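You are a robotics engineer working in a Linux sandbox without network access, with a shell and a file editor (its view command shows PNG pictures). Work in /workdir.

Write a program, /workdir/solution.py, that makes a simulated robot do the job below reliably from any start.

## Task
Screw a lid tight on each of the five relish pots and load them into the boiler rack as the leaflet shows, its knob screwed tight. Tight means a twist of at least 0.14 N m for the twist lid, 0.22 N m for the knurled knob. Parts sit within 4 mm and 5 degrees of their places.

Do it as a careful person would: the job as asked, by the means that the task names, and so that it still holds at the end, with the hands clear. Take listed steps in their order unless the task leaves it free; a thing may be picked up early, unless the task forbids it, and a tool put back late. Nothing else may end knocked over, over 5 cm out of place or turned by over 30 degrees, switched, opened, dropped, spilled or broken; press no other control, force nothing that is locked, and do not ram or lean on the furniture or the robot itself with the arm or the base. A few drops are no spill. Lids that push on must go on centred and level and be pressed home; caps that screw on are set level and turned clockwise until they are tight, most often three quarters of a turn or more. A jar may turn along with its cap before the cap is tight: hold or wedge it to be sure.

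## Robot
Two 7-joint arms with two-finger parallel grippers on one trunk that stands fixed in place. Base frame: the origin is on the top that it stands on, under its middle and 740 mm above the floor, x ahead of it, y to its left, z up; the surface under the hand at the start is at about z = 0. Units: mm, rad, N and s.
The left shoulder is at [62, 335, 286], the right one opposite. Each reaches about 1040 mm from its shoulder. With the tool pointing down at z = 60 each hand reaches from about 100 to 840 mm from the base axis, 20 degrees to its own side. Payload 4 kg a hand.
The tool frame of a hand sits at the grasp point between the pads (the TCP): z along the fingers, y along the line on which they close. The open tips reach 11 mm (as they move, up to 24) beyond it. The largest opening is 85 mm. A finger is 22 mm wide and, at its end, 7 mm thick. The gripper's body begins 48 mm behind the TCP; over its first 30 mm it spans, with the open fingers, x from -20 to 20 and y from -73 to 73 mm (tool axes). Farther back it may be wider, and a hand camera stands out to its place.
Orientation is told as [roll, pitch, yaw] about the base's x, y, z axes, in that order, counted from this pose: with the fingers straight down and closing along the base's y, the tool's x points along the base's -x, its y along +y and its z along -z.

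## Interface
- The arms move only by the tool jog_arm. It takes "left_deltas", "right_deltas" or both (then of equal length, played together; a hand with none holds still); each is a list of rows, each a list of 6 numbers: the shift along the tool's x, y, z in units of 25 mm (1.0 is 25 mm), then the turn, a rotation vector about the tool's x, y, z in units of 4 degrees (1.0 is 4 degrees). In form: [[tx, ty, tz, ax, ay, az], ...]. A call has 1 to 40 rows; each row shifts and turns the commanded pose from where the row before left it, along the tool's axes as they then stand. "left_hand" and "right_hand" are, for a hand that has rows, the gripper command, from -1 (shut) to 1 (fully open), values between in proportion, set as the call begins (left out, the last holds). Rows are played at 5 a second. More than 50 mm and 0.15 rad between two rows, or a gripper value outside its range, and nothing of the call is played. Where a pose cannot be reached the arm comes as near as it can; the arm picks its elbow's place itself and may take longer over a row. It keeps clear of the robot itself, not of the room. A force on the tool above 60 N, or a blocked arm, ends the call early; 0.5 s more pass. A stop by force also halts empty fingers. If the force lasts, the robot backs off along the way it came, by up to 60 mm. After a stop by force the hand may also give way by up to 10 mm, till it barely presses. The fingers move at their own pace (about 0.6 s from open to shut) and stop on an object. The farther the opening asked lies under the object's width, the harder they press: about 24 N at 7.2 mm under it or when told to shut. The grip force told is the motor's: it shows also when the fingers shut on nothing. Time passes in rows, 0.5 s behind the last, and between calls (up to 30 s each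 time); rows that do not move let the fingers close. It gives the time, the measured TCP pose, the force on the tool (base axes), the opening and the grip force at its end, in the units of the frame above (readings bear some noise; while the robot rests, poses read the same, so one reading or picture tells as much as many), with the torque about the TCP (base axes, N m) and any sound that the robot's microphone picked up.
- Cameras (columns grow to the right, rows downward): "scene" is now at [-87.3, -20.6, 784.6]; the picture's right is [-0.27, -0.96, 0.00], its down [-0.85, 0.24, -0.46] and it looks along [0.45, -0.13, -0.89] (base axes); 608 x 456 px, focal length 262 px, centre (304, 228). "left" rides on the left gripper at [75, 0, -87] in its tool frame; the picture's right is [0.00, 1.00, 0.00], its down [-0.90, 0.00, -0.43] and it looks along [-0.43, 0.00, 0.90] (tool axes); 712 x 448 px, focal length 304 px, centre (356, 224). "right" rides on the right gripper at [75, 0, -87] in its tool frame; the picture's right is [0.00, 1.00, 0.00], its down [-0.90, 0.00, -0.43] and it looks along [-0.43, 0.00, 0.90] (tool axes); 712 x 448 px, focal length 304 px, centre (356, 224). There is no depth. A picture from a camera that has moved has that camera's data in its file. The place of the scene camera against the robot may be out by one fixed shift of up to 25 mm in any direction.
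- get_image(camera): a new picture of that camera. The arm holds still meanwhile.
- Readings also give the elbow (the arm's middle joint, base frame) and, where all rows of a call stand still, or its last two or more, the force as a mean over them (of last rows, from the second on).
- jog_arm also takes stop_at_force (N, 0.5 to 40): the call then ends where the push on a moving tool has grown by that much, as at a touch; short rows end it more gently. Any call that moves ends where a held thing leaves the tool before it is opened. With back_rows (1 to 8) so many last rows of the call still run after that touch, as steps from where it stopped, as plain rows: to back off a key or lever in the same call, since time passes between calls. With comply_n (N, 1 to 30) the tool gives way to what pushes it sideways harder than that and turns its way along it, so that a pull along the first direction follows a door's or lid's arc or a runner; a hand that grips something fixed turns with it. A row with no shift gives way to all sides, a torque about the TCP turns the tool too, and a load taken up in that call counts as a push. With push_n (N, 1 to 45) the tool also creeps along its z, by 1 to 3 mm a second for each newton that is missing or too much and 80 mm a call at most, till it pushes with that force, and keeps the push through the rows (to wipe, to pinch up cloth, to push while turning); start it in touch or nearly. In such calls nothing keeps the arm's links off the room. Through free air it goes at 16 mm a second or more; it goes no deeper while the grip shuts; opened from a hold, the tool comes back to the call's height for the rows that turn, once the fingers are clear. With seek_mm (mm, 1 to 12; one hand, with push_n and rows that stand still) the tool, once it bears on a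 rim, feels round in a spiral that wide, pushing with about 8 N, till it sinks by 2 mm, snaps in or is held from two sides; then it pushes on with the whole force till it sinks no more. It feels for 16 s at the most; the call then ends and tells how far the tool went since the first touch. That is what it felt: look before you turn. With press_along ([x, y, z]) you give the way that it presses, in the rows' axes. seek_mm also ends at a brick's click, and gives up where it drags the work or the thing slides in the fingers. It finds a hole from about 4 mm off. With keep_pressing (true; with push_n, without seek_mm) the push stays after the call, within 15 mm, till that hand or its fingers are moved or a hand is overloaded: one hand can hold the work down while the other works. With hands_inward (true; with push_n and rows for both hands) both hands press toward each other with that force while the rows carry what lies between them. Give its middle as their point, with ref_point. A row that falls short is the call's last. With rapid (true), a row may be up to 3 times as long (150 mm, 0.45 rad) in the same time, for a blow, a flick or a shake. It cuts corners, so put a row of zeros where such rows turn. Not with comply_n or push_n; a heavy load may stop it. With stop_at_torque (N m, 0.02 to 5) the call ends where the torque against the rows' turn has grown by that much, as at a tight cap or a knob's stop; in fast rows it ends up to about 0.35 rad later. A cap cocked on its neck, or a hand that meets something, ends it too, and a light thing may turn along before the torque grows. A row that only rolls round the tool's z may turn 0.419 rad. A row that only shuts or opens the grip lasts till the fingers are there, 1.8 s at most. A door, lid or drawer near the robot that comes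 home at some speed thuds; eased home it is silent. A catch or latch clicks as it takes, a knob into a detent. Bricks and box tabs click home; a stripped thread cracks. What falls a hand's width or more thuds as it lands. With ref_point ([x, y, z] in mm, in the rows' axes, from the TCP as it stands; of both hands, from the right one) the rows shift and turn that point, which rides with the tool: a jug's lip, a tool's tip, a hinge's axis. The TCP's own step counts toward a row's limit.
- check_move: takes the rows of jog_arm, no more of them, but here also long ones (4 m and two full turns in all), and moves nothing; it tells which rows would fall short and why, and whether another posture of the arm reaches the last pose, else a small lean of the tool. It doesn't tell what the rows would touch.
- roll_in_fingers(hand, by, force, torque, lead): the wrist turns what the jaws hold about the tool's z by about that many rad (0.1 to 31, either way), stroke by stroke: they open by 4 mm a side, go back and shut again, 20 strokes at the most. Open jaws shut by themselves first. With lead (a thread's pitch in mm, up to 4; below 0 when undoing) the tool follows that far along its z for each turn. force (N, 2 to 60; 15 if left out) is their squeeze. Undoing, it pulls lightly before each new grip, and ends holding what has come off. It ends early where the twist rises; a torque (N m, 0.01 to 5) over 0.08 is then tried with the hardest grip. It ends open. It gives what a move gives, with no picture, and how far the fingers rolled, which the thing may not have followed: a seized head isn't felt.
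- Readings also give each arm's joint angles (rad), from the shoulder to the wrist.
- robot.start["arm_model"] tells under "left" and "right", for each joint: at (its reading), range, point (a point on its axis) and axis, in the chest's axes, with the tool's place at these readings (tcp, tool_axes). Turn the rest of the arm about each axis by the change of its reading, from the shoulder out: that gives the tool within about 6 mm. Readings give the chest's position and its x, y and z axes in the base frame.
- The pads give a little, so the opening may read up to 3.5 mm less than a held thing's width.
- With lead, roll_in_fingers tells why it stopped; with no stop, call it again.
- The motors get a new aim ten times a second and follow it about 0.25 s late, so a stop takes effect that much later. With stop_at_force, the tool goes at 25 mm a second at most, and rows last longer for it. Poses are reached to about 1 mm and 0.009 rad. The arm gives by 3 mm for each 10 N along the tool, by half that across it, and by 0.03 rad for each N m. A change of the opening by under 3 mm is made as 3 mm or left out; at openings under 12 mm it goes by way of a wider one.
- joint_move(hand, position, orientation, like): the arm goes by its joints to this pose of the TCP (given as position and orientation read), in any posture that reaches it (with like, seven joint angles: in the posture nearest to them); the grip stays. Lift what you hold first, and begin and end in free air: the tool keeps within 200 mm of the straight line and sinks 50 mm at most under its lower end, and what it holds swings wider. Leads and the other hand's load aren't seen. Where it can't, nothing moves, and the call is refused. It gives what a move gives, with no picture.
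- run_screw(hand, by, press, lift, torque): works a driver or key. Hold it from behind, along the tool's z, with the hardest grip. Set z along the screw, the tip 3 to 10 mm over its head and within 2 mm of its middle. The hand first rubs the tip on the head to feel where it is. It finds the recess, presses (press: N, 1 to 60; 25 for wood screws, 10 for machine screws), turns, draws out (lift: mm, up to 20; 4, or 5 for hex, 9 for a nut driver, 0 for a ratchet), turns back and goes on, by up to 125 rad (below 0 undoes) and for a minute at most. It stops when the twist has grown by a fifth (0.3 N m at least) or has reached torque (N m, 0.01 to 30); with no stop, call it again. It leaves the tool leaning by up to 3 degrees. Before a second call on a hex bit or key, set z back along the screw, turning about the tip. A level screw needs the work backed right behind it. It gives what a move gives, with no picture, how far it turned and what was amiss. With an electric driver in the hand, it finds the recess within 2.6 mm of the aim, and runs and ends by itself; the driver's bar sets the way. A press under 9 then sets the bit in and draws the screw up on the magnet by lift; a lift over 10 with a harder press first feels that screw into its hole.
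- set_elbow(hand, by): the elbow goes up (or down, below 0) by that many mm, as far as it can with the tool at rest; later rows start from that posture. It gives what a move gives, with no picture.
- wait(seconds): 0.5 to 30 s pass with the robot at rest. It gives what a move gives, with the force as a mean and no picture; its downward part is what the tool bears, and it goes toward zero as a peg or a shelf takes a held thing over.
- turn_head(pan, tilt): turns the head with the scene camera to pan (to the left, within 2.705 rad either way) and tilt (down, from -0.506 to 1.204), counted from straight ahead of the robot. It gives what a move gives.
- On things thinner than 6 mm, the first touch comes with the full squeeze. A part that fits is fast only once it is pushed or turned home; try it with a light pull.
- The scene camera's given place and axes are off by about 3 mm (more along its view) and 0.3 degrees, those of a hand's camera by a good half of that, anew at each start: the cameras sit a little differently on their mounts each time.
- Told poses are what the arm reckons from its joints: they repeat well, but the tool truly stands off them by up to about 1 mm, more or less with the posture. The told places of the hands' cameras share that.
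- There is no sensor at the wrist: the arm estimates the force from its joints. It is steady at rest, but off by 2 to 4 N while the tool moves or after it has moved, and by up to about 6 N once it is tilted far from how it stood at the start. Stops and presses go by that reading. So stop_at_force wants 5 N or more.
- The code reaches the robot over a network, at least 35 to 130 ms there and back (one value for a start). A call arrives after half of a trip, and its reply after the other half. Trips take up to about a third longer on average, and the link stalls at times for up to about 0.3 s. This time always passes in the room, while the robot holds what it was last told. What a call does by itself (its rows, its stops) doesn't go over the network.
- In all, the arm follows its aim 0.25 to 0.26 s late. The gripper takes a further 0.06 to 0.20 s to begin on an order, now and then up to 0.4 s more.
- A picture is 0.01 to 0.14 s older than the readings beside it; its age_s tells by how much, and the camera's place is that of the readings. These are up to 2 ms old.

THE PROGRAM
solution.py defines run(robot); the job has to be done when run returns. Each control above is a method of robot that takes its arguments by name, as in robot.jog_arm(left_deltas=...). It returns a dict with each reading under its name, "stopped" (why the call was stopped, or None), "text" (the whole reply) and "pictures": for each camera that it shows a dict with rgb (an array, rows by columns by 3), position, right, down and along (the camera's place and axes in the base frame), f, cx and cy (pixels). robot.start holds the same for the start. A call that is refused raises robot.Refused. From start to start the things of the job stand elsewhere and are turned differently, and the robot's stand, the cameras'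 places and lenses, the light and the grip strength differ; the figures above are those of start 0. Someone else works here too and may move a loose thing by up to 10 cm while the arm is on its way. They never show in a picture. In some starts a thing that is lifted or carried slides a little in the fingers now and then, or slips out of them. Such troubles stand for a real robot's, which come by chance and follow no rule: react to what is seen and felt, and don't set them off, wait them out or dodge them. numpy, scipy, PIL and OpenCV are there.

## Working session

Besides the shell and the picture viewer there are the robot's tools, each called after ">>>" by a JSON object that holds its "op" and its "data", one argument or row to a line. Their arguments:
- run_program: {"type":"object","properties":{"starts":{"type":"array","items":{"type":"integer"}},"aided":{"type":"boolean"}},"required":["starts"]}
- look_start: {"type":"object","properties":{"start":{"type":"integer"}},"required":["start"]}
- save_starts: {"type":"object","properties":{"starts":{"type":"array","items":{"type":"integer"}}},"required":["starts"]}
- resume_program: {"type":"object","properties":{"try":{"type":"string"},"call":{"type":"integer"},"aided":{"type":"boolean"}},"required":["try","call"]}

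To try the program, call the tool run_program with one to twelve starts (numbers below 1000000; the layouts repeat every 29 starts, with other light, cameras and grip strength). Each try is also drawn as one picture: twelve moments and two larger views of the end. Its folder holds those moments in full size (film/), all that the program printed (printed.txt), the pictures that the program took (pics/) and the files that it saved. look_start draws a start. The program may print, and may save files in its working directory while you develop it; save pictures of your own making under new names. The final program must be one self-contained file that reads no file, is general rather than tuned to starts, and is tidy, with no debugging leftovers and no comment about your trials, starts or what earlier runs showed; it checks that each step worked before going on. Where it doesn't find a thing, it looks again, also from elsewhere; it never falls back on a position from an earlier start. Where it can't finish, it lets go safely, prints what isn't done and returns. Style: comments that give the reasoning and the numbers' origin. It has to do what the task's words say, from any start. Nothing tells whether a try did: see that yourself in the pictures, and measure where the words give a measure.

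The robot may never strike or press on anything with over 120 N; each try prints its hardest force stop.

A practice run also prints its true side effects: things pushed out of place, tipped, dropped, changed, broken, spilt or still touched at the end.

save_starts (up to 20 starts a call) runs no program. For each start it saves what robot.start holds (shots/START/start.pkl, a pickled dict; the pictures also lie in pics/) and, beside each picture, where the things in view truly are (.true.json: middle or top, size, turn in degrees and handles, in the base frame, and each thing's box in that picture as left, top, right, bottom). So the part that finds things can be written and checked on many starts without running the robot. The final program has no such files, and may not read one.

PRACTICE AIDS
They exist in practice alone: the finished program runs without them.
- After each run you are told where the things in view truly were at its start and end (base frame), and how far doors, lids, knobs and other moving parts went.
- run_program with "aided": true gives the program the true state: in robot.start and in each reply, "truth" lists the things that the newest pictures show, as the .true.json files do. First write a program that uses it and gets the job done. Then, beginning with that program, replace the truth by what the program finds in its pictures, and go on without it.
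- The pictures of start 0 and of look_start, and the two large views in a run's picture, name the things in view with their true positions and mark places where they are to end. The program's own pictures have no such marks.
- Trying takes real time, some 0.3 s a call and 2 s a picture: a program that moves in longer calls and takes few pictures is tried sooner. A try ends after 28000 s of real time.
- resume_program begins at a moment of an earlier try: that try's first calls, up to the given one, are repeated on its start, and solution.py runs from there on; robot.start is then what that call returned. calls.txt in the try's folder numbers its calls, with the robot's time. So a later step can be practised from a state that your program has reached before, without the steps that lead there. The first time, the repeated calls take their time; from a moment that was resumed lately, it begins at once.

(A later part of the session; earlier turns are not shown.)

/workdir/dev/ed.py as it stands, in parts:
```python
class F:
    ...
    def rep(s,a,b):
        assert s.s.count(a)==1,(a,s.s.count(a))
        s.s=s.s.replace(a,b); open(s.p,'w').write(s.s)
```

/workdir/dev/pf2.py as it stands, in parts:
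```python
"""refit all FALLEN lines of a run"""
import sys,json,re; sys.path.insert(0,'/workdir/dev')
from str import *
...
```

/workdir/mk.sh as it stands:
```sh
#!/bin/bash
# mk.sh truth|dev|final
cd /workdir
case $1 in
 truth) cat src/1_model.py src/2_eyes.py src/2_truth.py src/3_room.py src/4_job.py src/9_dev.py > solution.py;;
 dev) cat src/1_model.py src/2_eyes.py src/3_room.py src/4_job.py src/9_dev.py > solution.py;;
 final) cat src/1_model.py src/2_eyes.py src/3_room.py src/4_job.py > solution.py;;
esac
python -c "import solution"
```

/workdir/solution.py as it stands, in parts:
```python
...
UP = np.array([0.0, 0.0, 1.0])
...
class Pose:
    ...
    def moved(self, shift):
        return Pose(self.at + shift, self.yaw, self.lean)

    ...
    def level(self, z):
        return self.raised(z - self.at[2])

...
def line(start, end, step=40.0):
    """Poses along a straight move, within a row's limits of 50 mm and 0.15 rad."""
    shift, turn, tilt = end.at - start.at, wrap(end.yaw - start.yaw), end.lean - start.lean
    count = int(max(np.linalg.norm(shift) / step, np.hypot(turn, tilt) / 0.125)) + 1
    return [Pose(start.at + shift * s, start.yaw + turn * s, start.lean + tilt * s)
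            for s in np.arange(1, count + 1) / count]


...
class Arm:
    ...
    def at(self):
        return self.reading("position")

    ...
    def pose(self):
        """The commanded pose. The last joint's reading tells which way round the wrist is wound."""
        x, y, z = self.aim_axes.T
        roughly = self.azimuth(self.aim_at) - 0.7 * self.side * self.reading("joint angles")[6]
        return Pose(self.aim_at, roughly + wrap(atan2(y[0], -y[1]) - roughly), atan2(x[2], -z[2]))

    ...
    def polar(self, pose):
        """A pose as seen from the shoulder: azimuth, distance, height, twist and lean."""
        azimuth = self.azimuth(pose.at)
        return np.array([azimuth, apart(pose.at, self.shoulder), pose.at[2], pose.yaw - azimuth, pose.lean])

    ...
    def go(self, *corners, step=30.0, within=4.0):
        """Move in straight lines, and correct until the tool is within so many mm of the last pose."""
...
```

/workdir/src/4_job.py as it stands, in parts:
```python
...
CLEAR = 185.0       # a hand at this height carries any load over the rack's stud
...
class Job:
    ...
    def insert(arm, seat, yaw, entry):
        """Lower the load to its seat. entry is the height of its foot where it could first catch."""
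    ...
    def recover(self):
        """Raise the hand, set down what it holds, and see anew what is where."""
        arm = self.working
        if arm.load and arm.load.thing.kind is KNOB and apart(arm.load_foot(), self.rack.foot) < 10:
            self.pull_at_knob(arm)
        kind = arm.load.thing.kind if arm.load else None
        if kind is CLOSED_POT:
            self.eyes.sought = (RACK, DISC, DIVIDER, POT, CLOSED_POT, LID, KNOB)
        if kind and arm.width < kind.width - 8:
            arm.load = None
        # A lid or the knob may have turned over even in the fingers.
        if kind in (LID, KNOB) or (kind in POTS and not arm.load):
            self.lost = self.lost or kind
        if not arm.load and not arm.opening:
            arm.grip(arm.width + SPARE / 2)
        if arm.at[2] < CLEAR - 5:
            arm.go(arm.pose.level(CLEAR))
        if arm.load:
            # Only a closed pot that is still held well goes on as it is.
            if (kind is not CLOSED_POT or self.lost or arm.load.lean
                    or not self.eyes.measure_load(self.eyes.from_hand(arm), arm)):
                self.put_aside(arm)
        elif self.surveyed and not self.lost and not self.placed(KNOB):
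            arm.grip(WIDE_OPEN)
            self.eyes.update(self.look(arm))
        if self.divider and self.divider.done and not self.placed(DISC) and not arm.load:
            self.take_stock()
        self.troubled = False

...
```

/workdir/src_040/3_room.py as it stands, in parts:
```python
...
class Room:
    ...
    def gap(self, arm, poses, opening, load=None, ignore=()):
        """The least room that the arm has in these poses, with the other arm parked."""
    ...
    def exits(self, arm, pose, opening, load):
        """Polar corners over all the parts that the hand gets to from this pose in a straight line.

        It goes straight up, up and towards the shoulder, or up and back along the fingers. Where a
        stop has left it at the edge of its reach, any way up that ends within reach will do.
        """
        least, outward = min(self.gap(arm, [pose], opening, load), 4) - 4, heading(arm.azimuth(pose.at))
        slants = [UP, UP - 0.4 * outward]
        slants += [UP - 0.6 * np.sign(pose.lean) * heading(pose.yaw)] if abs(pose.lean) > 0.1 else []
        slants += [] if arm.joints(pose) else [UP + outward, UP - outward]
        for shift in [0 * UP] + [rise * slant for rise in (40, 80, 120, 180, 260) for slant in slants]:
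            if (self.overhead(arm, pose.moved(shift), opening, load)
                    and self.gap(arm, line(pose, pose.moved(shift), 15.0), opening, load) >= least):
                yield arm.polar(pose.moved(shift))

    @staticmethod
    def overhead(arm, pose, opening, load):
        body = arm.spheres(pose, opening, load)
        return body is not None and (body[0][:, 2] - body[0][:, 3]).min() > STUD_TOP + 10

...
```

```bash
cd /workdir && cat src/9_dev.py; cat dev/lf.sh; cat dev/sm.sh; cat dev/pm.sh; cat src/2_truth.py; grep -n ">>>" runs/048_start200/log.txt | head -30
```

```text
# ======== development logging ========
import json as _json, time as _time, traceback as _tb
_SHORT={'boiler rack':'R','ring divider':'V','relish pot':'P','twist lid':'L','clamp disc':'D','knurled knob':'K'}
_KIND={'rack':'R','divider':'V','pot':'P','closed pot':'P','lid':'L','disc':'D','knob':'K'}
class _Proxy:
    def __init__(s,robot):
        s._r=robot; s.start=robot.start; s.Refused=robot.Refused; s.n=0; s.log=open('log.txt','w'); s.pics=open('pics.jsonl','w'); s.job=None; s.last=robot.start; s.step=''; s.truth=None
    def say(s,*a): print(*a,file=s.log); s.log.flush()
    def __getattr__(s,name):
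        def f(**k):
            who='/'.join(x.name for x in _tb.extract_stack()[:-1] if x.name not in ('call','play','follow','f','run','attempt','<module>','_run','<lambda>','_run_module_as_main','_run_code','take','shot','from_hand','main'))[-60:]
            try: o=getattr(s._r,name)(**k)
            except s.Refused as e:
                s.say('REFUSED',name,who,e); raise
            s.n+=1
            if name=='get_image':
                c=k['camera']; p=o['pictures'][c]; arm=[a for a in s.job.arms if a.name==c]
                ld=arm[0].load if arm else None; s.truth=o.get('truth')
                rec=dict(n=s.n,step=s.step,who=who,cam=c,position=np.array(p['position']).tolist(),truth=o.get('truth'),
                  read={q:np.array(s.last[c+'_'+q]).tolist() for q in ('position','orientation','grip_width')} if arm else None,
                  load=dict(kind=ld.thing.kind.name,offset=ld.offset.tolist(),lean=float(ld.lean),angle=float(ld.angle)) if ld else None,
                  things=[(t.kind.name,t.foot.tolist(),float(t.angle),t in s.job.room.loaded) for t in s.job.room.loose+s.job.room.loaded])
                print(_json.dumps(rec),file=s.pics); s.pics.flush(); s.say(s.n,'PIC',c,who)
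            elif name=='check_move':
                if 'every row is in reach' not in o['text']: s.say(s.n,'CHECK',who,o['text'][:300].replace('\n',' | '))
            else:
                s.last=o
                h=k.get('hand') or ('left' if 'left_deltas' in k else 'right')
                ex=[l for l in o['text'].split('\n') if not l.startswith(('left_','right_','chest','clock','head','stopped')) and 'joints allow' not in l]
                opt={a:b for a,b in k.items() if 'deltas' not in a and a not in('hand','like','orientation','position','press_along')}
                rows=np.array(k.get(h+'_deltas',[[0]*6])).sum(0)*[25,25,25,4,4,4]
                tr=''; g='left' if h=='right' else 'right'
                if o.get('truth') and (o[h+'_position'][2]<145 or 'tighten_lid' in who):
                    tr=' '.join('%s(%d,%d,%d y%d t%d)'%(_SHORT[t['name']],*t['centre'][:2],t['foot_top_z'][0],t['yaw'],t['tilt']) for t in o['truth'] if t['name'] in _SHORT and (apart(t['centre'],o[h+'_position'])<25))
                s.say(s.n,o['clock'],h[0],name[:5] if name!='jog_arm' else '',who[-34:],'dz%.0f a%.0f'%(rows[2],rows[5]),{a:round(b,2) for a,b in opt.items()} or '',o[h+'_position'],'F',o[h+'_wrist_force'],'Tz',o[h+'_ft_torque'][2],*(['other',o[g+'_wrist_force'],o[g+'_ft_torque'][2]] if 'tighten_lid' in who else []),'w',o[h+'_grip_width'],o[h+'_gripper_force'],'q',np.round(o[h+'_joint angles'],1).tolist(),('STOP '+o['stopped'][:110]) if o['stopped'] else '',ex or '',tr)
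            return o
        return f
def _dump(j):
    T=lambda t:(t.kind.name,t.foot.tolist(),float(t.angle),float(t.blur),t.done)
    r=j.room
    return dict(table=[list(map(float,r.table.low)),list(map(float,r.table.high))],leaflet=[r.leaflet.front.tolist(),atan2(r.leaflet.back[1],r.leaflet.back[0])],loose=list(map(T,r.loose)),loaded=list(map(T,r.loaded)),
      shifts={k:v.tolist() for k,v in j.eyes.shifts.items()},sought=[k.name for k in j.eyes.sought],troubled=j.troubled,lost=j.lost and j.lost.name,working=j.working.name,
      parking={a.name:(p.at.tolist(),p.yaw) for a,p in j.parking.items()},opening={a.name:a.opening for a in j.arms},
      load=(T(j.working.load.thing),j.working.load.offset.tolist(),float(j.working.load.lean),float(j.working.load.angle)) if j.working.load else None)
def _save(j,n):
    if j.surveyed:
        with open('states.jsonl','a') as f: print(_json.dumps(dict(n=n,**_dump(j))),file=f)
def _load(j,d):
    K={k.name:k for k in(*KINDS,CLOSED_POT)}; T=lambda t:Thing(K[t[0]],np.array(t[1]),*t[2:]); r=j.room
    r.table=Table(*d['table']); r.leaflet=Leaflet(np.array(d['leaflet'][0]),d['leaflet'][1]); r.loose=list(map(T,d['loose'])); r.loaded=list(map(T,d['loaded']))
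    for k,v in d['shifts'].items(): j.eyes.shifts[k]=np.array(v)
    j.eyes.sought=KINDS if 'closed pot' not in d['sought'] else tuple(K[k] for k in d['sought']); j.troubled=d['troubled']; j.surveyed=True; j.lost=K.get(d.get('lost')); j.rack=r.known(RACK)[0]; j.divider=(j.placed(DIVIDER) or [None])[0]
    for a in j.arms:
        j.parking[a]=Pose(np.array(d['parking'][a.name][0]),d['parking'][a.name][1]); r.rest(a,j.parking[a],WIDE_OPEN); a.opening=a.opening_sent=d['opening'][a.name]
        if a.name==d['working']:
            j.working=a
            if d['load']: a.load=Load(T(d['load'][0]),np.array(d['load'][1]),*d['load'][2:])
_run=run
def run(robot):
    import builtins
    px=_Proxy(robot); t0=_time.time()
    init,todo=Job.__init__,Job.to_do
    def i2(self,r):
        px.job=self; init(self,r)
        if '_STATE' in globals(): _load(self,_STATE)
    def t2(self):
        steps=todo(self)
        if steps:
            px.step=steps[0][0]; px.say('=====',px.step,'call',px.n,'real %.0f cpu %.0f'%(_time.time()-t0,_time.process_time()))
            _save(self,px.n)
            if px.n>globals().get('_LIMIT',1e9): raise SystemExit
        return steps
    Job.__init__,Job.to_do=i2,t2
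    sc=Picture.scores
    def sc2(*a,**k):
        px.sc=sc(*a,**k); return px.sc
    Picture.scores=sc2
    mr,ml,me=Eyes.measure_rack,Eyes.measure_load,Eyes.measure
    def near(kind,foot):
        c=[t for t in (px.truth or []) if _SHORT.get(t['name'])==_KIND[kind.name]]
        if not c: return ''
        t=min(c,key=lambda t:apart(t['centre'],foot)); f=np.array([*t['centre'][:2],t['foot_top_z'][0]])
        if kind is DIVIDER: f=f-6.3*heading(radians(t['yaw']-90))
        return 'err %s yaw %.1f tilt %.1f'%((foot-f).round(1).tolist(),t['yaw'],t['tilt'])
    def mr2(self,picture,rack):
        f=rack.foot; ok=mr(self,picture,rack); px.say('    RACK',ok,np.round(px.sc,2).tolist(),'moved',(rack.foot-f).round(1).tolist()[:2],near(RACK,rack.foot)); return ok
    def ml2(picture,arm):
        f=arm.load_foot(); ok=ml(picture,arm); px.say('    LOAD',arm.load.thing.kind.name,ok,'slid',(arm.load_foot()-f).round(1).tolist(),near(arm.load.thing.kind,arm.load_foot())); return ok
    def me2(picture,thing,reach=8.0,least=0.7):
        f=thing.foot; ok=me(picture,thing,reach,least); px.say('    MEAS',thing.kind.name,ok,'like %.2f'%picture.likeness(thing.kind,np.array([*thing.foot,thing.angle]),0.3),'moved',(thing.foot-f).round(1).tolist()[:2],near(thing.kind,thing.foot)); return ok
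    Eyes.measure_rack,Eyes.measure_load,Eyes.measure=mr2,staticmethod(ml2),staticmethod(me2)
    ff=Eyes.fit_fallen
    def ff2(self,pictures,kind,place):
        import sys; L={}
        def prof(fr,ev,arg):
            if ev=='return' and fr.f_code.co_name=='fit_fallen': L.update(fr.f_locals)
        t=_time.process_time(); sys.setprofile(prof); o=ff(self,pictures,kind,place); sys.setprofile(None)
        f=L['best']; a=f.axis; c=[np.isfinite(L['inside']).mean(),np.nanmean(L['inside']),np.nanmean(L['around'])]
        T=[t for t in (px.truth or []) if _SHORT.get(t['name'])==_KIND[kind.name] and apart(t['centre'],place)<70 and (t['tilt']>1 or t['foot_top_z'][0]<50)]
        px.say('    FALLEN',kind.name,bool(o),'at',place.round().tolist(),np.round(c,2).tolist(),'middle',f.middle.round(1).tolist(),'tilt %.0f way %.0f bottom %.1f cpu %.0f'%(np.degrees(acos(a[2])),np.degrees(atan2(a[1],a[0])),f.bottom,_time.process_time()-t),[(t['centre'],t['tilt']) for t in T]); return o
    Eyes.fit_fallen=ff2
    def pr(*a,**k):
        if 'file' not in k:
            px.say('>>>',*a)
            if a and str(a[0]).isupper(): return
        builtins.print(*a,**k)
    globals()['print']=pr
    try: _run(px)
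    except SystemExit: pass
    except Exception:
        px.say(_tb.format_exc()); raise
    px.say('===== end call',px.n,'real %.0f cpu %.0f'%(_time.time()-t0,_time.process_time()))
    if px.last.get('truth') is not None:
        o=robot.get_image(camera='scene')
        px.say('END',' '.join('%s(%d,%d,%d y%d t%d)'%(_SHORT[t['name']],*t['centre'][:2],t['foot_top_z'][0],t['yaw'],t['tilt']) for t in o['truth'] if t['name'] in _SHORT))
#!/bin/bash
# lf.sh run [from] [lines]
tail -n +${2:-1} /workdir/runs/$1/log.txt | head -${3:-80} | sed -E 's/ q \[[^]]*\]//; s/ Tz [-0-9.]*//; s/; the commanded pose.{0,30}//; s/\[.(left|right) hand out of reach[^]]*\]//' | cut -c1-230
#!/bin/bash
grep -E "=====|>>>|FALLEN|END|STOP.*limit|Error" /workdir/runs/$1/log.txt | grep -v ": dropped" | sed -E 's/ q \[[^]]*\]//; s/ real.*//' | cut -c1-${3:-200} | head -${2:-70}
#!/bin/bash
cd /workdir
export OMP_NUM_THREADS=1 OPENBLAS_NUM_THREADS=1
(timeout 560 python dev/mock.py "$1" "$2" "range(0,29,2)" > /tmp/m0 2>&1 &
timeout 560 python dev/mock.py "$1" "$2" "range(1,29,2)" > /tmp/m1 2>&1; wait)
cat /tmp/m0 /tmp/m1 | sort -n | cut -c1-330

NAMES={'boiler rack':RACK,'ring divider':DIVIDER,'relish pot':POT,'twist lid':LID,'clamp disc':DISC,'knurled knob':KNOB}
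def true_things(truth):
    out=[]
    for t in truth:
        if t['name'] in NAMES:
            k=NAMES[t['name']]; foot=np.array([*t['centre'][:2],t['foot_top_z'][0]],float); a=radians(t['yaw'])
            if k is DIVIDER: a-=pi/2; foot-=6.3*heading(a)
            if t.get('closed'): k=CLOSED_POT
            out.append(Thing(k,foot,a)); out[-1].tilt=t['tilt']
    return out
class Pic:
    def __init__(s,truth): s.things=true_things(truth)
    def without(s,h): return s
    def near(s,kind,foot,d):
        k=[t for t in s.things if t.kind is kind and np.linalg.norm(t.foot-foot)<d]
        return min(k,key=lambda t:np.linalg.norm(t.foot-foot)) if k else None
class Eyes:
    def __init__(s,link,room): s.link,s.room,s.sought,s.refuted=link,room,KINDS,[]
    def find_lid_over(s,*a): return None
    def patches(s,pic,kind): return [t.foot for t in pic.things if t.kind is kind and t.foot[2]<2 and not any(apart(t.foot,o.foot)<10 for o in s.room.known(kind))]
    def fit_fallen(s,pics,kind,place): return Fallen(kind,place+UP*(5 if kind is LID else 25),Rotation.identity())
    def from_head(s,pan):
        s.link.call('turn_head',pan=pan,tilt=1.15); return Pic(s.link.call('get_image',camera='scene')['truth'])
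    def from_hand(s,arm): return Pic(s.link.call('get_image',camera=arm.name)['truth'])
    def update(s,pic):
        seen=[t for t in pic.things if t.foot[2]<2 and t.kind in s.sought]
        s.room.loose=[o for o in s.room.loose if o.kind is RACK or any(t.kind is o.kind and apart(t.foot,o.foot)<o.kind.radius for t in seen)]
        for t in seen:
            k=[o for o in s.room.known(t.kind) if apart(o.foot,t.foot)<o.kind.radius or t.kind is RACK]
            if not k: s.room.loose.append(t)
            elif t.kind is not RACK or not s.room.loaded: k[0].foot,k[0].angle=t.foot,t.angle
    def measure(s,pic,thing,reach=8.):
        t=pic.near(thing.kind,thing.foot,reach+4)
        if t: thing.foot,thing.angle=t.foot,t.angle
        return bool(t)
    def confirm(s,pic,thing): return pic.near(thing.kind,thing.foot,3) is not None
    def calibrate(s,*a): pass
    def measure_holes(s,pic,rack): rack.angle=pic.near(RACK,rack.foot,30).angle
    def measure_load(s,pic,arm):
        t=pic.near(arm.load.thing.kind,arm.load_foot(),15)
        if not t: return False
        arm.load.offset=arm.axes.T@(t.foot-arm.at)*[1,0,1]; arm.load.angle=t.angle-arm.pose.yaw
        return True
    def measure_rack(s,pic,rack):
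        t=pic.near(RACK,rack.foot,130)
        if not t: return False
        d=t.foot-rack.foot
        for o in [rack,*s.room.loaded]:
            o.foot=o.foot+d
            if o.kind is DIVIDER and (v:=pic.near(DIVIDER,o.foot,5)): o.angle+=wrap(v.angle-o.angle,FIFTH)
        return True
18:>>> DROPPED 25 0 110 60
19:>>> drop 5: dropped
97:>>> drop 4: the left hand did not get to its aim
152:>>> DROPPED 60 200 110 20
153:>>> drop 3: dropped
219:>>> DROPPED 22 250 115 65
220:>>> drop 2: dropped
313:>>> DROPPED 110 40 130 30
314:>>> drop 1: dropped
357:>>> retrieving a part: no clear way for the right arm
363:>>> clearing up: the right hand did not get to its aim
369:>>> clearing up: the right hand did not get to its aim
375:>>> clearing up: the right hand did not get to its aim
381:>>> clearing up: the right hand did not get to its aim
387:>>> clearing up: the right hand did not get to its aim
```

```bash
cd /workdir && sed -n 336,420p runs/048_start200/log.txt | cut -c1-330; sed -n 88,104p runs/048_start200/log.txt | cut -c1-330
```

```text
    FALLEN lid True at [500.0, 118.0, 10.0] [0.96, 0.99, 0.12] middle [505.9, 114.7, 6.6] tilt 179 way -100 bottom 1.2 cpu 5 [([505.0, 116.0, 6.0], 180)]
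332 1451.8 r  ieve/feels_upright/travel/take_way dz-5 a36  [476.6, 114.5, 152.8] F [-0.3, -0.9, -1.6] Tz 0.04 w 84.8 0.0 q [0.9, 0.7, 0.0, 1.3, 0.2, 1.0, -1.0]   
333 1453.3 r  retrieve/feels_upright/grip dz0 a0 {'right_hand': -1.0} [476.6, 114.5, 152.8] F [-0.3, -0.8, -1.5] Tz 0.03 w 0.0 16.8 q [0.9, 0.7, 0.0, 1.3, 0.2, 1.0, -1.0]   
334 1455.1 r  retrieve/feels_upright/go dz105 a0  [501.2, 114.8, 50.8] F [-1.8, 0.1, 0.3] Tz 0.1 w 0.0 17.3 q [0.9, 0.9, 0.0, 1.3, 0.2, 0.8, -1.0]   L(505,116,0 y126 t180)
335 1457.8 r  retrieve/feels_upright/feel dz21 a0 {'stop_at_force': 7} [500.9, 114.8, 29.9] F [-1.6, -0.4, 0.6] Tz 0.25 w 0.0 17.2 q [0.9, 0.9, 0.0, 1.3, 0.2, 0.8, -1.0]   L(505,116,0 y126 t180)
336 1459.8 r  retrieve/feels_upright/go dz-125 a0  [477.0, 114.6, 153.2] F [-0.7, 0.5, 0.2] Tz 0.11 w 0.0 17.1 q [0.9, 0.7, 0.0, 1.3, 0.2, 1.0, -1.0]   
338 1470.0 r  retrieve/turn_up/travel/take_way dz39 a-161 {'right_hand': 0.51} [465.0, 126.0, 107.6] F [-0.9, -0.3, 0.5] Tz -0.05 w 64.0 0.0 q [0.8, 0.9, -0.5, 1.4, 0.9, 1.1, 1.3]   
339 1471.4 r  retrieve/turn_up/go dz40 a-0  [481.5, 121.9, 70.6] F [-2.6, -1.2, 1.4] Tz 0.27 w 64.0 0.2 q [0.8, 0.9, -0.4, 1.4, 0.9, 1.0, 1.3]   L(505,116,0 y126 t180)
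340 1472.5 r  retrieve/turn_up/go dz-0 a-0  [481.4, 122.0, 70.8] F [-2.7, -1.3, 1.3] Tz 0.27 w 64.0 0.0 q [0.8, 0.9, -0.4, 1.4, 0.9, 1.0, 1.3]   L(505,116,0 y126 t180)
341 1473.6 r  retrieve/turn_up/go dz-0 a-0  [481.3, 121.9, 71.9] F [-2.6, -1.1, 0.8] Tz 0.08 w 64.0 0.1 q [0.8, 0.9, -0.4, 1.4, 0.9, 1.0, 1.3]   L(505,116,0 y126 t180)
342 1477.2 r  retrieve/turn_up/take_hold/feel dz50 a-0 {'stop_at_force': 7} [501.9, 115.5, 26.4] F [-2.5, 0.6, 1.3] Tz 0.19 w 64.0 0.1 q [0.8, 1.0, -0.4, 1.4, 1.0, 0.9, 1.2]   L(505,116,0 y126 t180)
343 1478.9 r  retrieve/turn_up/take_hold/grip dz0 a0 {'right_hand': -1.0} [501.7, 115.5, 26.4] F [-2.5, 0.7, 1.4] Tz 0.2 w 52.4 20.8 q [0.8, 1.0, -0.4, 1.4, 1.0, 0.9, 1.2]   L(504,115,0 y126 t180)
344 1480.9 r  retrieve/turn_up/go dz-36 a-0  [501.4, 115.2, 66.9] F [-0.3, 0.6, -2.0] Tz -0.21 w 52.4 20.4 q [0.8, 1.0, -0.4, 1.3, 0.9, 1.0, 1.3]   L(504,115,40 y126 t180)
346 1504.4 r  e/turn_up/put_down/travel/take_way dz-96 a103  [438.4, 65.1, 45.2] F [-3.9, 2.1, 1.5] Tz -0.4 w 52.4 20.7 q [0.9, 1.4, -0.2, 2.3, -0.5, -1.9, -0.0]   L(455,76,9 y-77 t75)
347 1506.5 r  retrieve/turn_up/put_down/feel dz4 a-0 {'stop_at_force': 7} [438.5, 65.5, 37.8] F [-5.4, -0.1, 2.3] Tz -0.41 w 52.4 20.6 q [1.1, 1.4, -0.1, 2.3, -0.6, -1.8, -0.2] STOP stopped in row 8 (right hand): the force on the tool changed by as much as was asked; the commanded pose now l  L(456,77,2 y-76 t75)
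348 1507.7 r  retrieve/turn_up/put_down/feel dz2 a0 {'stop_at_force': 7} [438.6, 65.3, 37.6] F [-5.0, 0.4, 2.1] Tz -0.6 w 52.4 20.8 q [1.1, 1.4, -0.1, 2.3, -0.5, -1.8, -0.2] STOP stopped in row 3 (right hand): the force on the tool changed by as much as was asked; the commanded pose now l  L(456,77,1 y-76 t75)
349 1509.0 r  retrieve/turn_up/put_down/feel dz2 a-0 {'stop_at_force': 7} [438.4, 65.4, 37.4] F [-4.5, 1.8, -0.2] Tz -0.61 w 52.4 20.8 q [1.1, 1.4, -0.1, 2.3, -0.6, -1.8, -0.2] STOP stopped in row 4 (right hand): the force on the tool changed by as much as was asked; the commanded pose now l  L(456,77,1 y-76 t76)
350 1510.3 r  rieve/turn_up/put_down/let_go/grip dz0 a0 {'right_hand': 0.6} [438.1, 65.5, 38.0] F [-3.4, 1.8, 2.8] Tz -0.64 w 68.4 0.0 q [1.1, 1.4, -0.1, 2.3, -0.6, -1.8, -0.2]   
351 1511.9 r  retrieve/turn_up/put_down/go dz-90 a-0  [361.8, 20.4, 52.7] F [-2.4, 1.6, -0.5] Tz -0.39 w 68.4 0.1 q [1.4, 1.5, 0.0, 2.5, -0.9, -1.9, -0.6]   
352 1513.0 r  retrieve/find_fallen/grip dz0 a0 {'right_hand': 1.0} [361.8, 20.4, 52.6] F [-2.4, 1.6, -0.6] Tz -0.38 w 85.2 0.0 q [1.4, 1.5, 0.0, 2.4, -0.9, -1.9, -0.6]   
353 PIC right retrieve/find_fallen/look
>>> retrieving a part: no clear way for the right arm
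===== clearing up call 353 real 912 cpu 191
354 1517.2 r  recover/go dz-23 a-0  [361.8, 21.1, 97.9] F [-2.9, 1.1, -1.3] Tz -0.41 w 85.2 0.1 q [1.2, 1.4, -0.2, 2.5, -0.9, -2.0, -0.4]  ['right hand out of reach, approached as far as the arm can: row 2 (row 2: joint 4, 6 at its end (1 is at the shoulder); short by 7.0 mm and 0.0 rad)'] 
355 1518.0 r  recover/go dz-15 a-0  [362.5, 22.4, 100.9] F [-3.4, 0.4, -1.2] Tz -0.4 w 85.2 0.0 q [1.2, 1.3, -0.2, 2.5, -0.8, -2.0, -0.4]  ['right hand out of reach, approached as far as the arm can: row 1 (row 1: joint 4, 6 at its end (1 is at the shoulder); short by 26.0 mm and 0.0 rad)'] 
356 1518.8 r  recover/go dz-16 a-0  [361.9, 22.7, 104.2] F [-3.8, -0.1, -1.0] Tz -0.59 w 85.2 0.1 q [1.2, 1.3, -0.2, 2.5, -0.8, -2.0, -0.4]  ['right hand out of reach, approached as far as the arm can: row 1 (row 1: joint 4, 6 at its end (1 is at the shoulder); short by 25.0 mm and 0.0 rad)'] 
357 1519.5 r  recover/go dz-15 a-0  [362.3, 24.4, 106.1] F [-3.8, 0.5, -0.4] Tz -0.57 w 85.2 0.1 q [1.2, 1.3, -0.2, 2.5, -0.9, -2.0, -0.3]  ['right hand out of reach, approached as far as the arm can: row 1 (row 1: joint 4, 6 at its end (1 is at the shoulder); short by 24.0 mm and 0.0 rad)'] 
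>>> clearing up: the right hand did not get to its aim
===== clearing up call 357 real 918 cpu 191
358 1520.3 r  recover/go dz-13 a0  [363.0, 25.1, 110.4] F [-2.7, 0.2, -1.3] Tz -0.33 w 85.2 0.0 q [1.2, 1.3, -0.2, 2.5, -0.9, -2.0, -0.3]  ['right hand out of reach, approached as far as the arm can: row 1 (row 1: joint 4, 6 at its end (1 is at the shoulder); short by 23.0 mm and 0.0 rad)'] 
359 1521.0 r  recover/go dz-13 a0  [362.9, 26.7, 114.3] F [-3.1, 0.6, -1.5] Tz -0.6 w 85.2 0.1 q [1.2, 1.3, -0.2, 2.5, -0.9, -2.1, -0.3]  ['right hand out of reach, approached as far as the arm can: row 1 (row 1: joint 4, 6 at its end (1 is at the shoulder); short by 21.0 mm and 0.0 rad)'] 
360 1521.8 r  recover/go dz-13 a0  [362.5, 27.8, 118.0] F [-3.6, 0.3, -1.3] Tz -0.47 w 85.2 0.1 q [1.2, 1.3, -0.3, 2.5, -0.9, -2.0, -0.3]  ['right hand out of reach, approached as far as the arm can: row 1 (row 1: joint 4, 6 at its end (1 is at the shoulder); short by 20.0 mm and 0.0 rad)'] 
361 1522.5 r  recover/go dz-13 a0  [362.8, 28.2, 121.4] F [-4.0, 1.3, -1.3] Tz -0.7 w 85.2 0.0 q [1.2, 1.3, -0.3, 2.5, -0.9, -2.0, -0.3]  ['right hand out of reach, approached as far as the arm can: row 1 (row 1: joint 4, 6 at its end (1 is at the shoulder); short by 19.0 mm and 0.0 rad)'] 
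>>> clearing up: the right hand did not get to its aim
===== clearing up call 361 real 920 cpu 191
362 1523.3 r  recover/go dz-10 a0  [363.3, 29.5, 125.8] F [-3.7, 1.4, -0.9] Tz -0.46 w 85.2 0.1 q [1.2, 1.3, -0.3, 2.5, -0.9, -2.0, -0.3]  ['right hand out of reach, approached as far as the arm can: row 1 (row 1: joint 4, 6 at its end (1 is at the shoulder); short by 17.0 mm and 0.0 rad)'] 
363 1524.0 r  recover/go dz-10 a0  [363.1, 30.8, 130.8] F [-3.4, 1.0, -1.8] Tz -0.45 w 85.2 0.0 q [1.1, 1.2, -0.3, 2.5, -0.9, -2.0, -0.2]  ['right hand out of reach, approached as far as the arm can: row 1 (row 1: joint 4, 6 at its end (1 is at the shoulder); short by 25.0 mm and 0.0 rad)'] 
364 1524.8 r  recover/go dz-10 a0  [363.4, 31.5, 134.8] F [-3.4, 1.0, -0.9] Tz -0.53 w 85.2 0.0 q [1.1, 1.2, -0.3, 2.5, -0.9, -2.0, -0.2]  ['right hand out of reach, approached as far as the arm can: row 1 (row 1: joint 4, 6 at its end (1 is at the shoulder); short by 23.0 mm and 0.0 rad)'] 
365 1525.5 r  recover/go dz-10 a0  [363.9, 32.5, 138.6] F [-4.1, 0.3, -1.0] Tz -0.43 w 85.2 0.0 q [1.1, 1.2, -0.3, 2.5, -0.9, -2.0, -0.2]  ['right hand out of reach, approached as far as the arm can: row 1 (row 1: joint 4, 6 at its end (1 is at the shoulder); short by 22.0 mm and 0.0 rad)'] 
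>>> clearing up: the right hand did not get to its aim
===== clearing up call 365 real 923 cpu 191
366 1526.3 r  recover/go dz-7 a0  [363.6, 34.3, 143.9] F [-2.9, 0.3, -0.2] Tz -0.47 w 85.2 0.1 q [1.1, 1.2, -0.4, 2.5, -0.9, -2.0, -0.2]  ['right hand out of reach, approached as far as the arm can: row 1 (row 1: joint 4, 6 at its end (1 is at the shoulder); short by 18.0 mm and 0.0 rad)'] 
367 1527.2 r  recover/go dz-7 a-0  [364.0, 34.6, 148.5] F [-2.6, 0.9, 0.0] Tz -0.42 w 85.2 0.2 q [1.1, 1.2, -0.4, 2.5, -0.9, -2.0, -0.2]  ['right hand out of reach, approached as far as the arm can: row 1 (row 1: joint 4, 6 at its end (1 is at the shoulder); short by 16.0 mm and 0.0 rad)'] 
368 1527.9 r  recover/go dz-7 a-0  [364.2, 36.8, 156.8] F [-2.1, 1.1, -0.6] Tz -0.46 w 85.2 0.1 q [1.1, 1.2, -0.4, 2.5, -0.9, -2.0, -0.1]  ['right hand out of reach, approached as far as the arm can: row 1 (row 1: joint 4, 6 at its end (1 is at the shoulder); short by 10.0 mm and 0.017 rad)'] 
369 1528.7 r  recover/go dz-7 a0  [364.4, 36.8, 160.1] F [-1.9, 0.7, -0.7] Tz -0.29 w 85.2 0.0 q [1.1, 1.2, -0.4, 2.5, -0.9, -2.0, -0.1]  ['right hand out of reach, approached as far as the arm can: row 1 (row 1: joint 4, 6 at its end (1 is at the shoulder); short by 26.0 mm and 0.017 rad)'] 
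>>> clearing up: the right hand did not get to its aim
===== clearing up call 369 real 926 cpu 191
370 1529.4 r  recover/go dz-4 a1  [364.9, 39.6, 171.9] F [-2.2, 0.3, -0.8] Tz -0.4 w 85.2 0.1 q [1.0, 1.1, -0.5, 2.5, -0.9, -2.0, -0.1]  ['right hand out of reach, approached as far as the arm can: row 1 (row 1: joint 4, 6 at its end (1 is at the shoulder); short by 13.0 mm and 0.0 rad)'] 
371 1530.2 r  recover/go dz-4 a-0  [364.2, 40.0, 175.1] F [-1.9, 0.9, -0.2] Tz -0.58 w 85.2 0.0 q [1.0, 1.1, -0.5, 2.5, -0.9, -2.1, -0.0]  ['right hand out of reach, approached as far as the arm can: row 1 (row 1: joint 4, 6 at its end (1 is at the shoulder); short by 11.0 mm and 0.017 rad)'] 
372 1530.9 r  recover/go dz-3 a-0  [365.1, 40.8, 176.8] F [-2.1, 0.8, -0.7] Tz -0.4 w 85.2 0.0 q [1.0, 1.1, -0.5, 2.5, -0.9, -2.0, -0.0]  ['right hand out of reach, approached as far as the arm can: row 1 (row 1: joint 4, 6 at its end (1 is at the shoulder); short by 8.0 mm and 0.017 rad)'] 
373 1531.7 r  recover/go dz-4 a-0  [365.1, 41.0, 178.6] F [-2.3, 0.8, -0.2] Tz -0.32 w 85.2 0.1 q [1.0, 1.1, -0.5, 2.5, -0.9, -2.0, -0.0]  ['right hand out of reach, approached as far as the arm can: row 1 (row 1: joint 4, 6 at its end (1 is at the shoulder); short by 8.0 mm and 0.017 rad)'] 
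>>> clearing up: the right hand did not get to its aim
===== clearing up call 373 real 928 cpu 191
374 1532.8 r  recover/go dz-1 a-0  [364.9, 40.7, 185.2] F [-2.1, 1.6, -1.0] Tz -0.55 w 85.2 0.1 q [1.0, 1.1, -0.6, 2.5, -0.9, -2.1, 0.0]   
376 1545.1 r  recover/take_stock/travel/take_way dz47 a-26  [301.4, 178.6, 199.2] F [-0.3, -1.0, 0.6] Tz 0.14 w 85.2 0.2 q [0.6, 1.0, -1.3, 1.2, -2.2, -1.5, 2.6]   
377 1547.5 r set_e e_stock/travel/take_way/lift_elbow dz0 a0 {'by': 300} [300.9, 179.0, 199.3] F [-0.6, -0.5, -0.2] Tz 0.21 w 85.2 0.1 q [0.9, 0.7, -0.4, 1.2, -2.8, -1.3, 2.9]  ['right hand out of reach, approached as far as the arm can: row 1'] 
379 1552.2 r  ake_stock/travel/untangle/take_way dz-200 a55  [433.2, -264.5, 400.7] F [0.7, 1.5, 0.4] Tz -0.02 w 85.2 0.1 q [-0.7, 0.5, -1.5, 1.4, -2.7, -1.7, 2.6]   
380 1554.4 r set_e ravel/untangle/take_way/lift_elbow dz0 a0 {'by': 300} [433.1, -264.1, 400.6] F [-0.6, -0.5, -0.9] Tz 0.12 w 85.2 0.0 q [-0.4, 0.2, -0.7, 1.4, -3.0, -1.6, 3.0]  ['right hand out of reach, approached as far as the arm can: row 1'] 
381 1569.3 r joint /take_stock/travel/untangle/unwind dz0 a0  [433.8, -264.2, 399.7] F [-2.9, 0.0, -1.3] Tz 0.14 w 85.2 0.0 q [0.1, 0.2, -0.0, 1.4, 0.0, 1.6, 0.0]   
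383 1573.9 r  recover/take_stock/travel/take_way dz200 a-54  [302.8, 178.4, 198.1] F [-1.3, 1.1, -2.1] Tz 0.11 w 85.2 0.0 q [1.0, 0.7, -0.3, 1.2, 0.2, 1.3, -0.2]   
384 PIC right recover/take_stock/look_at_rack/look
    RACK True [0.54, 0.54] moved [-0.2, 0.0] err [0.7, -1.2, 0.0] yaw -90.0 tilt 0.0
    MEAS pot False like 0.00 moved [0.0, 0.0] err [0.2, -1.0, -0.0] yaw 85.0 tilt 0.0
    MEAS pot False like 0.00 moved [0.0, 0.0] err [-0.3, -1.4, -0.0] yaw 169.0 tilt 0.0
    MEAS pot False like 0.00 moved [0.0, 0.0] err [-0.4, -0.5, -0.0] yaw -178.0 tilt 0.0
    MEAS pot False like 0.00 moved [0.0, 0.0] err [1.2, -1.0, -0.0] yaw 58.0 tilt 0.0
    MEAS closed pot False like 0.00 moved [0.0, 0.0] err [-0.1, -1.1, -0.0] yaw 128.0 tilt 0.0
    MEAS disc False like 0.02 moved [0.0, 0.0] err [-74.3, -407.2, 75.0] yaw 179.0 tilt 0.0
===== retrieving a part call 384 real 969 cpu 199
385 1575.1 r  retrieve/find_fallen/grip dz0 a0  [302.8, 178.4, 198.2] F [-1.3, 1.1, -2.2] Tz 0.12 w 85.2 0.0 q [1.0, 0.7, -0.3, 1.2, 0.2, 1.3, -0.2]   
386 PIC right retrieve/find_fallen/look
388 1578.5 r  _fallen/look_round/travel/take_way dz48 a19  [536.0, 155.7, 149.0] F [-2.1, 1.0, -0.2] Tz 0.11 w 85.2 0.1 q [0.7, 1.1, -0.2, 0.6, 0.2, 1.5, -0.1]   
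389 PIC right retrieve/find_fallen/look_round/look
391 1582.0 r  _fallen/look_round/travel/take_way dz-18 a10  [474.8, -34.0, 136.8] F [-2.1, 1.2, 0.3] Tz -0.24 w 85.2 0.1 q [0.5, 0.5, -0.1, 2.0, 0.3, 0.2, -0.2]   
392 PIC right retrieve/find_fallen/look_round/look
394 1585.4 r  _fallen/look_round/travel/take_way dz0 a-20  [381.4, 139.7, 149.5] F [-2.9, -0.1, 0.5] Tz -0.05 w 85.2 0.1 q [0.8, 0.8, -0.3, 1.3, 0.2, 1.1, -0.2]   
395 PIC right retrieve/find_fallen/look_round/look
    FALLEN lid True at [487.0, 105.0, 10.0] [1.0, 0.98, 0.07] middle [490.1, 101.4, 4.8] tilt 177 way -40 bottom -1.7 cpu 9 [([489.0, 103.0, 6.0], 180)]
397 1601.0 r  feels_upright/travel/park/take_way dz-250 a81  [403.8, -489.6, 401.9] F [0.0, 1.2, -0.9] Tz -0.01 w 85.2 0.1 q [-0.3, 0.2, 0.2, 1.4, -0.0, 1.6, 0.0]   
399 1605.3 l  ieve/feels_upright/travel/take_way dz245 a38  [460.8, 107.7, 152.9] F [-0.9, -0.9, -0.3] Tz 0.13 w 85.2 0.0 q [0.2, 0.5, -0.4, 1.9, 0.4, 0.7, -0.7]   
400 1607.1 l  retrieve/feels_upright/grip dz0 a0 {'left_hand': -1.0} [460.7, 107.6, 152.8] F [-0.9, -1.0, -0.3] Tz 0.12 w 0.0 16.8 q [0.2, 0.5, -0.4, 1.9, 0.4, 0.7, -0.7]   
401 1608.8 l  retrieve/feels_upright/go dz105 a-0  [484.9, 102.3, 50.7] F [-1.1, -1.9, -0.3] Tz 0.22 w 0.0 16.7 q [0.4, 0.7, -0.3, 1.9, 0.6, 0.4, -0.8]   L(489,103,0 y10 t180)
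402 1611.6 l  retrieve/feels_upright/feel dz21 a-0 {'stop_at_force': 7} [484.7, 102.6, 29.3] F [-0.3, -2.6, 0.1] Tz 0.09 w 0.0 17.4 q [0.4, 0.7, -0.2, 1.9, 0.6, 0.4, -0.8]   L(489,103,0 y10 t180)
403 1613.5 l  retrieve/feels_upright/go dz-126 a-0  [461.3, 108.1, 152.8] F [-0.4, -1.0, -0.5] Tz 0.08 w 0.0 17.0 q [0.2, 0.5, -0.4, 1.9, 0.4, 0.7, -0.7]   
405 1621.4 l  retrieve/turn_up/travel/take_way dz35 a108 {'left_hand': 0.51} [449.9, 50.4, 94.3] F [-1.0, -0.9, 0.8] Tz 0.17 w 63.6 0.1 q [0.7, 0.9, -0.6, 1.6, 1.1, 1.4, 0.5]   
    MEAS lid True like 3.25 moved [0.6, -0.2] err [-1.2, 0.0, 0.0] yaw 120.0 tilt 0.0
87 958.9 l  _drop/fetch/pick/take_hold/feel dz21 a0 {'stop_at_force': 7} [450.7, -171.8, 23.5] F [-0.4, -0.9, 0.0] Tz 0.08 w 68.4 0.0 q [0.8, 1.1, -0.1, 1.1, 0.1, 1.0, -0.1]   L(452,-172,0 y120 t0)
88 960.2 l  _drop/fetch/pick/take_hold/grip dz0 a0 {'left_hand': -1.0} [450.7, -171.9, 23.9] F [-0.5, -0.8, 0.0] Tz 0.08 w 52.0 20.6 q [0.8, 1.1, -0.1, 1.1, 0.1, 1.0, -0.1]   L(451,-172,0 y119 t0)
89 961.8 l  _drop/fetch/pick/go dz-15 a0  [450.3, -171.7, 38.8] F [0.3, -0.7, -0.9] Tz -0.01 w 52.0 21.1 q [0.8, 1.0, -0.1, 1.0, 0.1, 1.1, -0.1]   L(451,-172,15 y119 t0)
91 967.2 l  _drop/travel/take_way dz-151 a-20  [309.1, 197.7, 189.8] F [-0.7, -0.3, -0.7] Tz -0.03 w 52.0 20.7 q [0.4, 0.1, -0.1, 2.2, 0.0, 0.9, 0.1]   
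92 968.7 l  _drop/go dz42 a-0  [310.0, 197.6, 173.0] F [-0.8, 0.0, -1.6] Tz 0.03 w 52.0 20.9 q [0.2, -0.1, -0.2, 2.5, -0.2, 0.3, 0.3]  ['left hand out of reach, approached as far as the arm can: row 4 (row 4: joint 4 at its end (1 is at the shoulder); short by 3.0 mm and 0.07 rad)'] 
93 969.5 l  _drop/go dz25 a-0  [309.7, 197.6, 172.6] F [-0.3, -0.5, -1.6] Tz 0.1 w 52.0 20.8 q [0.0, -0.1, -0.4, 2.5, -0.3, 0.3, 0.4]  ['left hand out of reach, approached as far as the arm can: row 1 (row 1: joint 4 at its end (1 is at the shoulder); short by 5.0 mm and 0.105 rad)'] 
94 970.6 l  _drop/go dz25 a-0  [310.0, 197.5, 172.8] F [0.3, -1.1, -1.3] Tz 0.14 w 52.0 20.4 q [-0.2, -0.1, -0.6, 2.5, -0.4, 0.3, 0.5]  ['left hand out of reach, approached as far as the arm can: row 1 (row 1: joint 4 at its end (1 is at the shoulder); short by 5.0 mm and 0.122 rad)'] 
95 971.3 l  _drop/go dz25 a0  [309.9, 197.5, 172.6] F [0.2, -1.1, -1.2] Tz 0.14 w 52.0 20.1 q [-0.2, -0.1, -0.6, 2.5, -0.4, 0.3, 0.5]  ['left hand out of reach, approached as far as the arm can: row 1 (row 1: joint 4 at its end (1 is at the shoulder); short by 6.0 mm and 0.122 rad)'] 
>>> drop 4: the left hand did not get to its aim
===== clearing up call 95 real 243 cpu 56
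96 972.5 l  recover/go dz-11 a0  [310.7, 197.6, 185.0] F [-0.5, -1.4, 0.1] Tz 0.24 w 52.0 22.0 q [-0.2, -0.1, -0.6, 2.5, -0.4, 0.4, 0.6]   
98 976.9 l  put_aside/put_down/travel/take_way dz112 a15  [356.8, 1.0, 111.6] F [-0.4, -1.3, -0.4] Tz -0.02 w 52.0 20.2 q [0.4, 0.6, -0.6, 1.8, 0.5, 0.9, -0.4]   L(357,1,88 y123 t0)
99 978.4 l set_e ut_down/travel/take_way/lift_elbow dz0 a0 {'by': 300} [356.6, 0.9, 111.1] F [-1.2, -1.2, -0.7] Tz 0.13 w 52.0 20.4 q [0.6, 0.6, -0.3, 1.8, 0.2, 0.8, -0.2]  ['left hand out of reach, approached as far as the arm can: row 1'] L(357,1,87 y123 t0)
100 986.7 l  recover/put_aside/put_down/feel dz91 a-0 {'stop_at_force': 7} [356.5, 0.6, 23.6] F [-2.8, -0.9, 2.9] Tz 0.16 w 52.0 21.1 q [0.7, 0.7, -0.2, 1.9, 0.3, 0.6, -0.3]   L(357,0,0 y123 t0)
101 988.3 l  ver/put_aside/put_down/let_go/grip dz0 a0 {'left_hand': 0.6} [356.5, 0.7, 23.5] F [-1.4, -1.7, -1.4] Tz 0.12 w 68.4 0.1 q [0.7, 0.7, -0.2, 1.9, 0.3, 0.6, -0.3]   L(357,0,0 y123 t0)
102 990.0 l  recover/put_aside/put_down/go dz-90 a0  [357.1, 1.1, 111.5] F [-0.3, -1.9, -0.6] Tz -0.11 w 68.4 0.0 q [0.6, 0.6, -0.3, 1.8, 0.2, 0.8, -0.2]   L(357,0,0 y123 t0)
```

```bash
cd /workdir && cat dev/ed.py && cat > /tmp/e1.py <<'EOF'
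import sys; sys.path.insert(0,'/workdir/dev')
from ed import F
f=F('3_room.py')
f.rep('''        It goes straight up, up and towards the shoulder, or up and back along the fingers. Where a
        stop has left it at the edge of its reach, any way up that ends within reach will do.
''','''        It goes straight up, up and towards the shoulder, or up and back along the fingers. Where a
        stop has left it at the edge of its reach, any way up that ends within reach will do. An empty
        hand that lies nearly level may right itself on the way, which eases its wrist.
''')
f.rep('''        for shift in [0 * UP] + [rise * slant for rise in (40, 80, 120, 180, 260) for slant in slants]:
            if (self.overhead(arm, pose.moved(shift), opening, load)
                    and self.gap(arm, line(pose, pose.moved(shift), 15.0), opening, load) >= least):
                yield arm.polar(pose.moved(shift))
''','''        ends = [pose] + [pose.moved(rise * slant) for rise in (40, 80, 120, 180, 260) for slant in slants]
        ends += [replace(end, lean=pose.lean / 2) for end in ends[1:] if pose.lean > radians(60) and not load]
        for end in ends:
            if self.overhead(arm, end, opening, load) and self.gap(arm, line(pose, end, 15.0), opening, load) >= least:
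                yield arm.polar(end)
''')
f=F('4_job.py')
f.rep('''        if arm.at[2] < CLEAR - 5:
            arm.go(arm.pose.level(CLEAR))
''','''        if arm.at[2] < CLEAR - 5:
            # Leaning far, the wrist would meet its stop on the way up; only a load has to keep the lean.
            arm.go(replace(arm.pose, lean=min(arm.pose.lean, pi if arm.load else radians(40))).level(CLEAR))
''')
EOF
python /tmp/e1.py; ./mk.sh final; awk 'length>120{print FILENAME": "FNR": "length}' src/[1-4]_*.py | grep -v truth; python -m pyflakes solution.py 2>&1 | head; python -m pylint --version 2>&1 | head -1
```

```text
class F:
    def __init__(s,p): s.p='/workdir/src/'+p; s.s=open(s.p).read()
    def rep(s,a,b):
        assert s.s.count(a)==1,(a,s.s.count(a))
        s.s=s.s.replace(a,b); open(s.p,'w').write(s.s)
src/2_eyes.py: 509: 122
src/4_job.py: 814: 124
python3.13: No module named pyflakes
python3.13: No module named pylint
```

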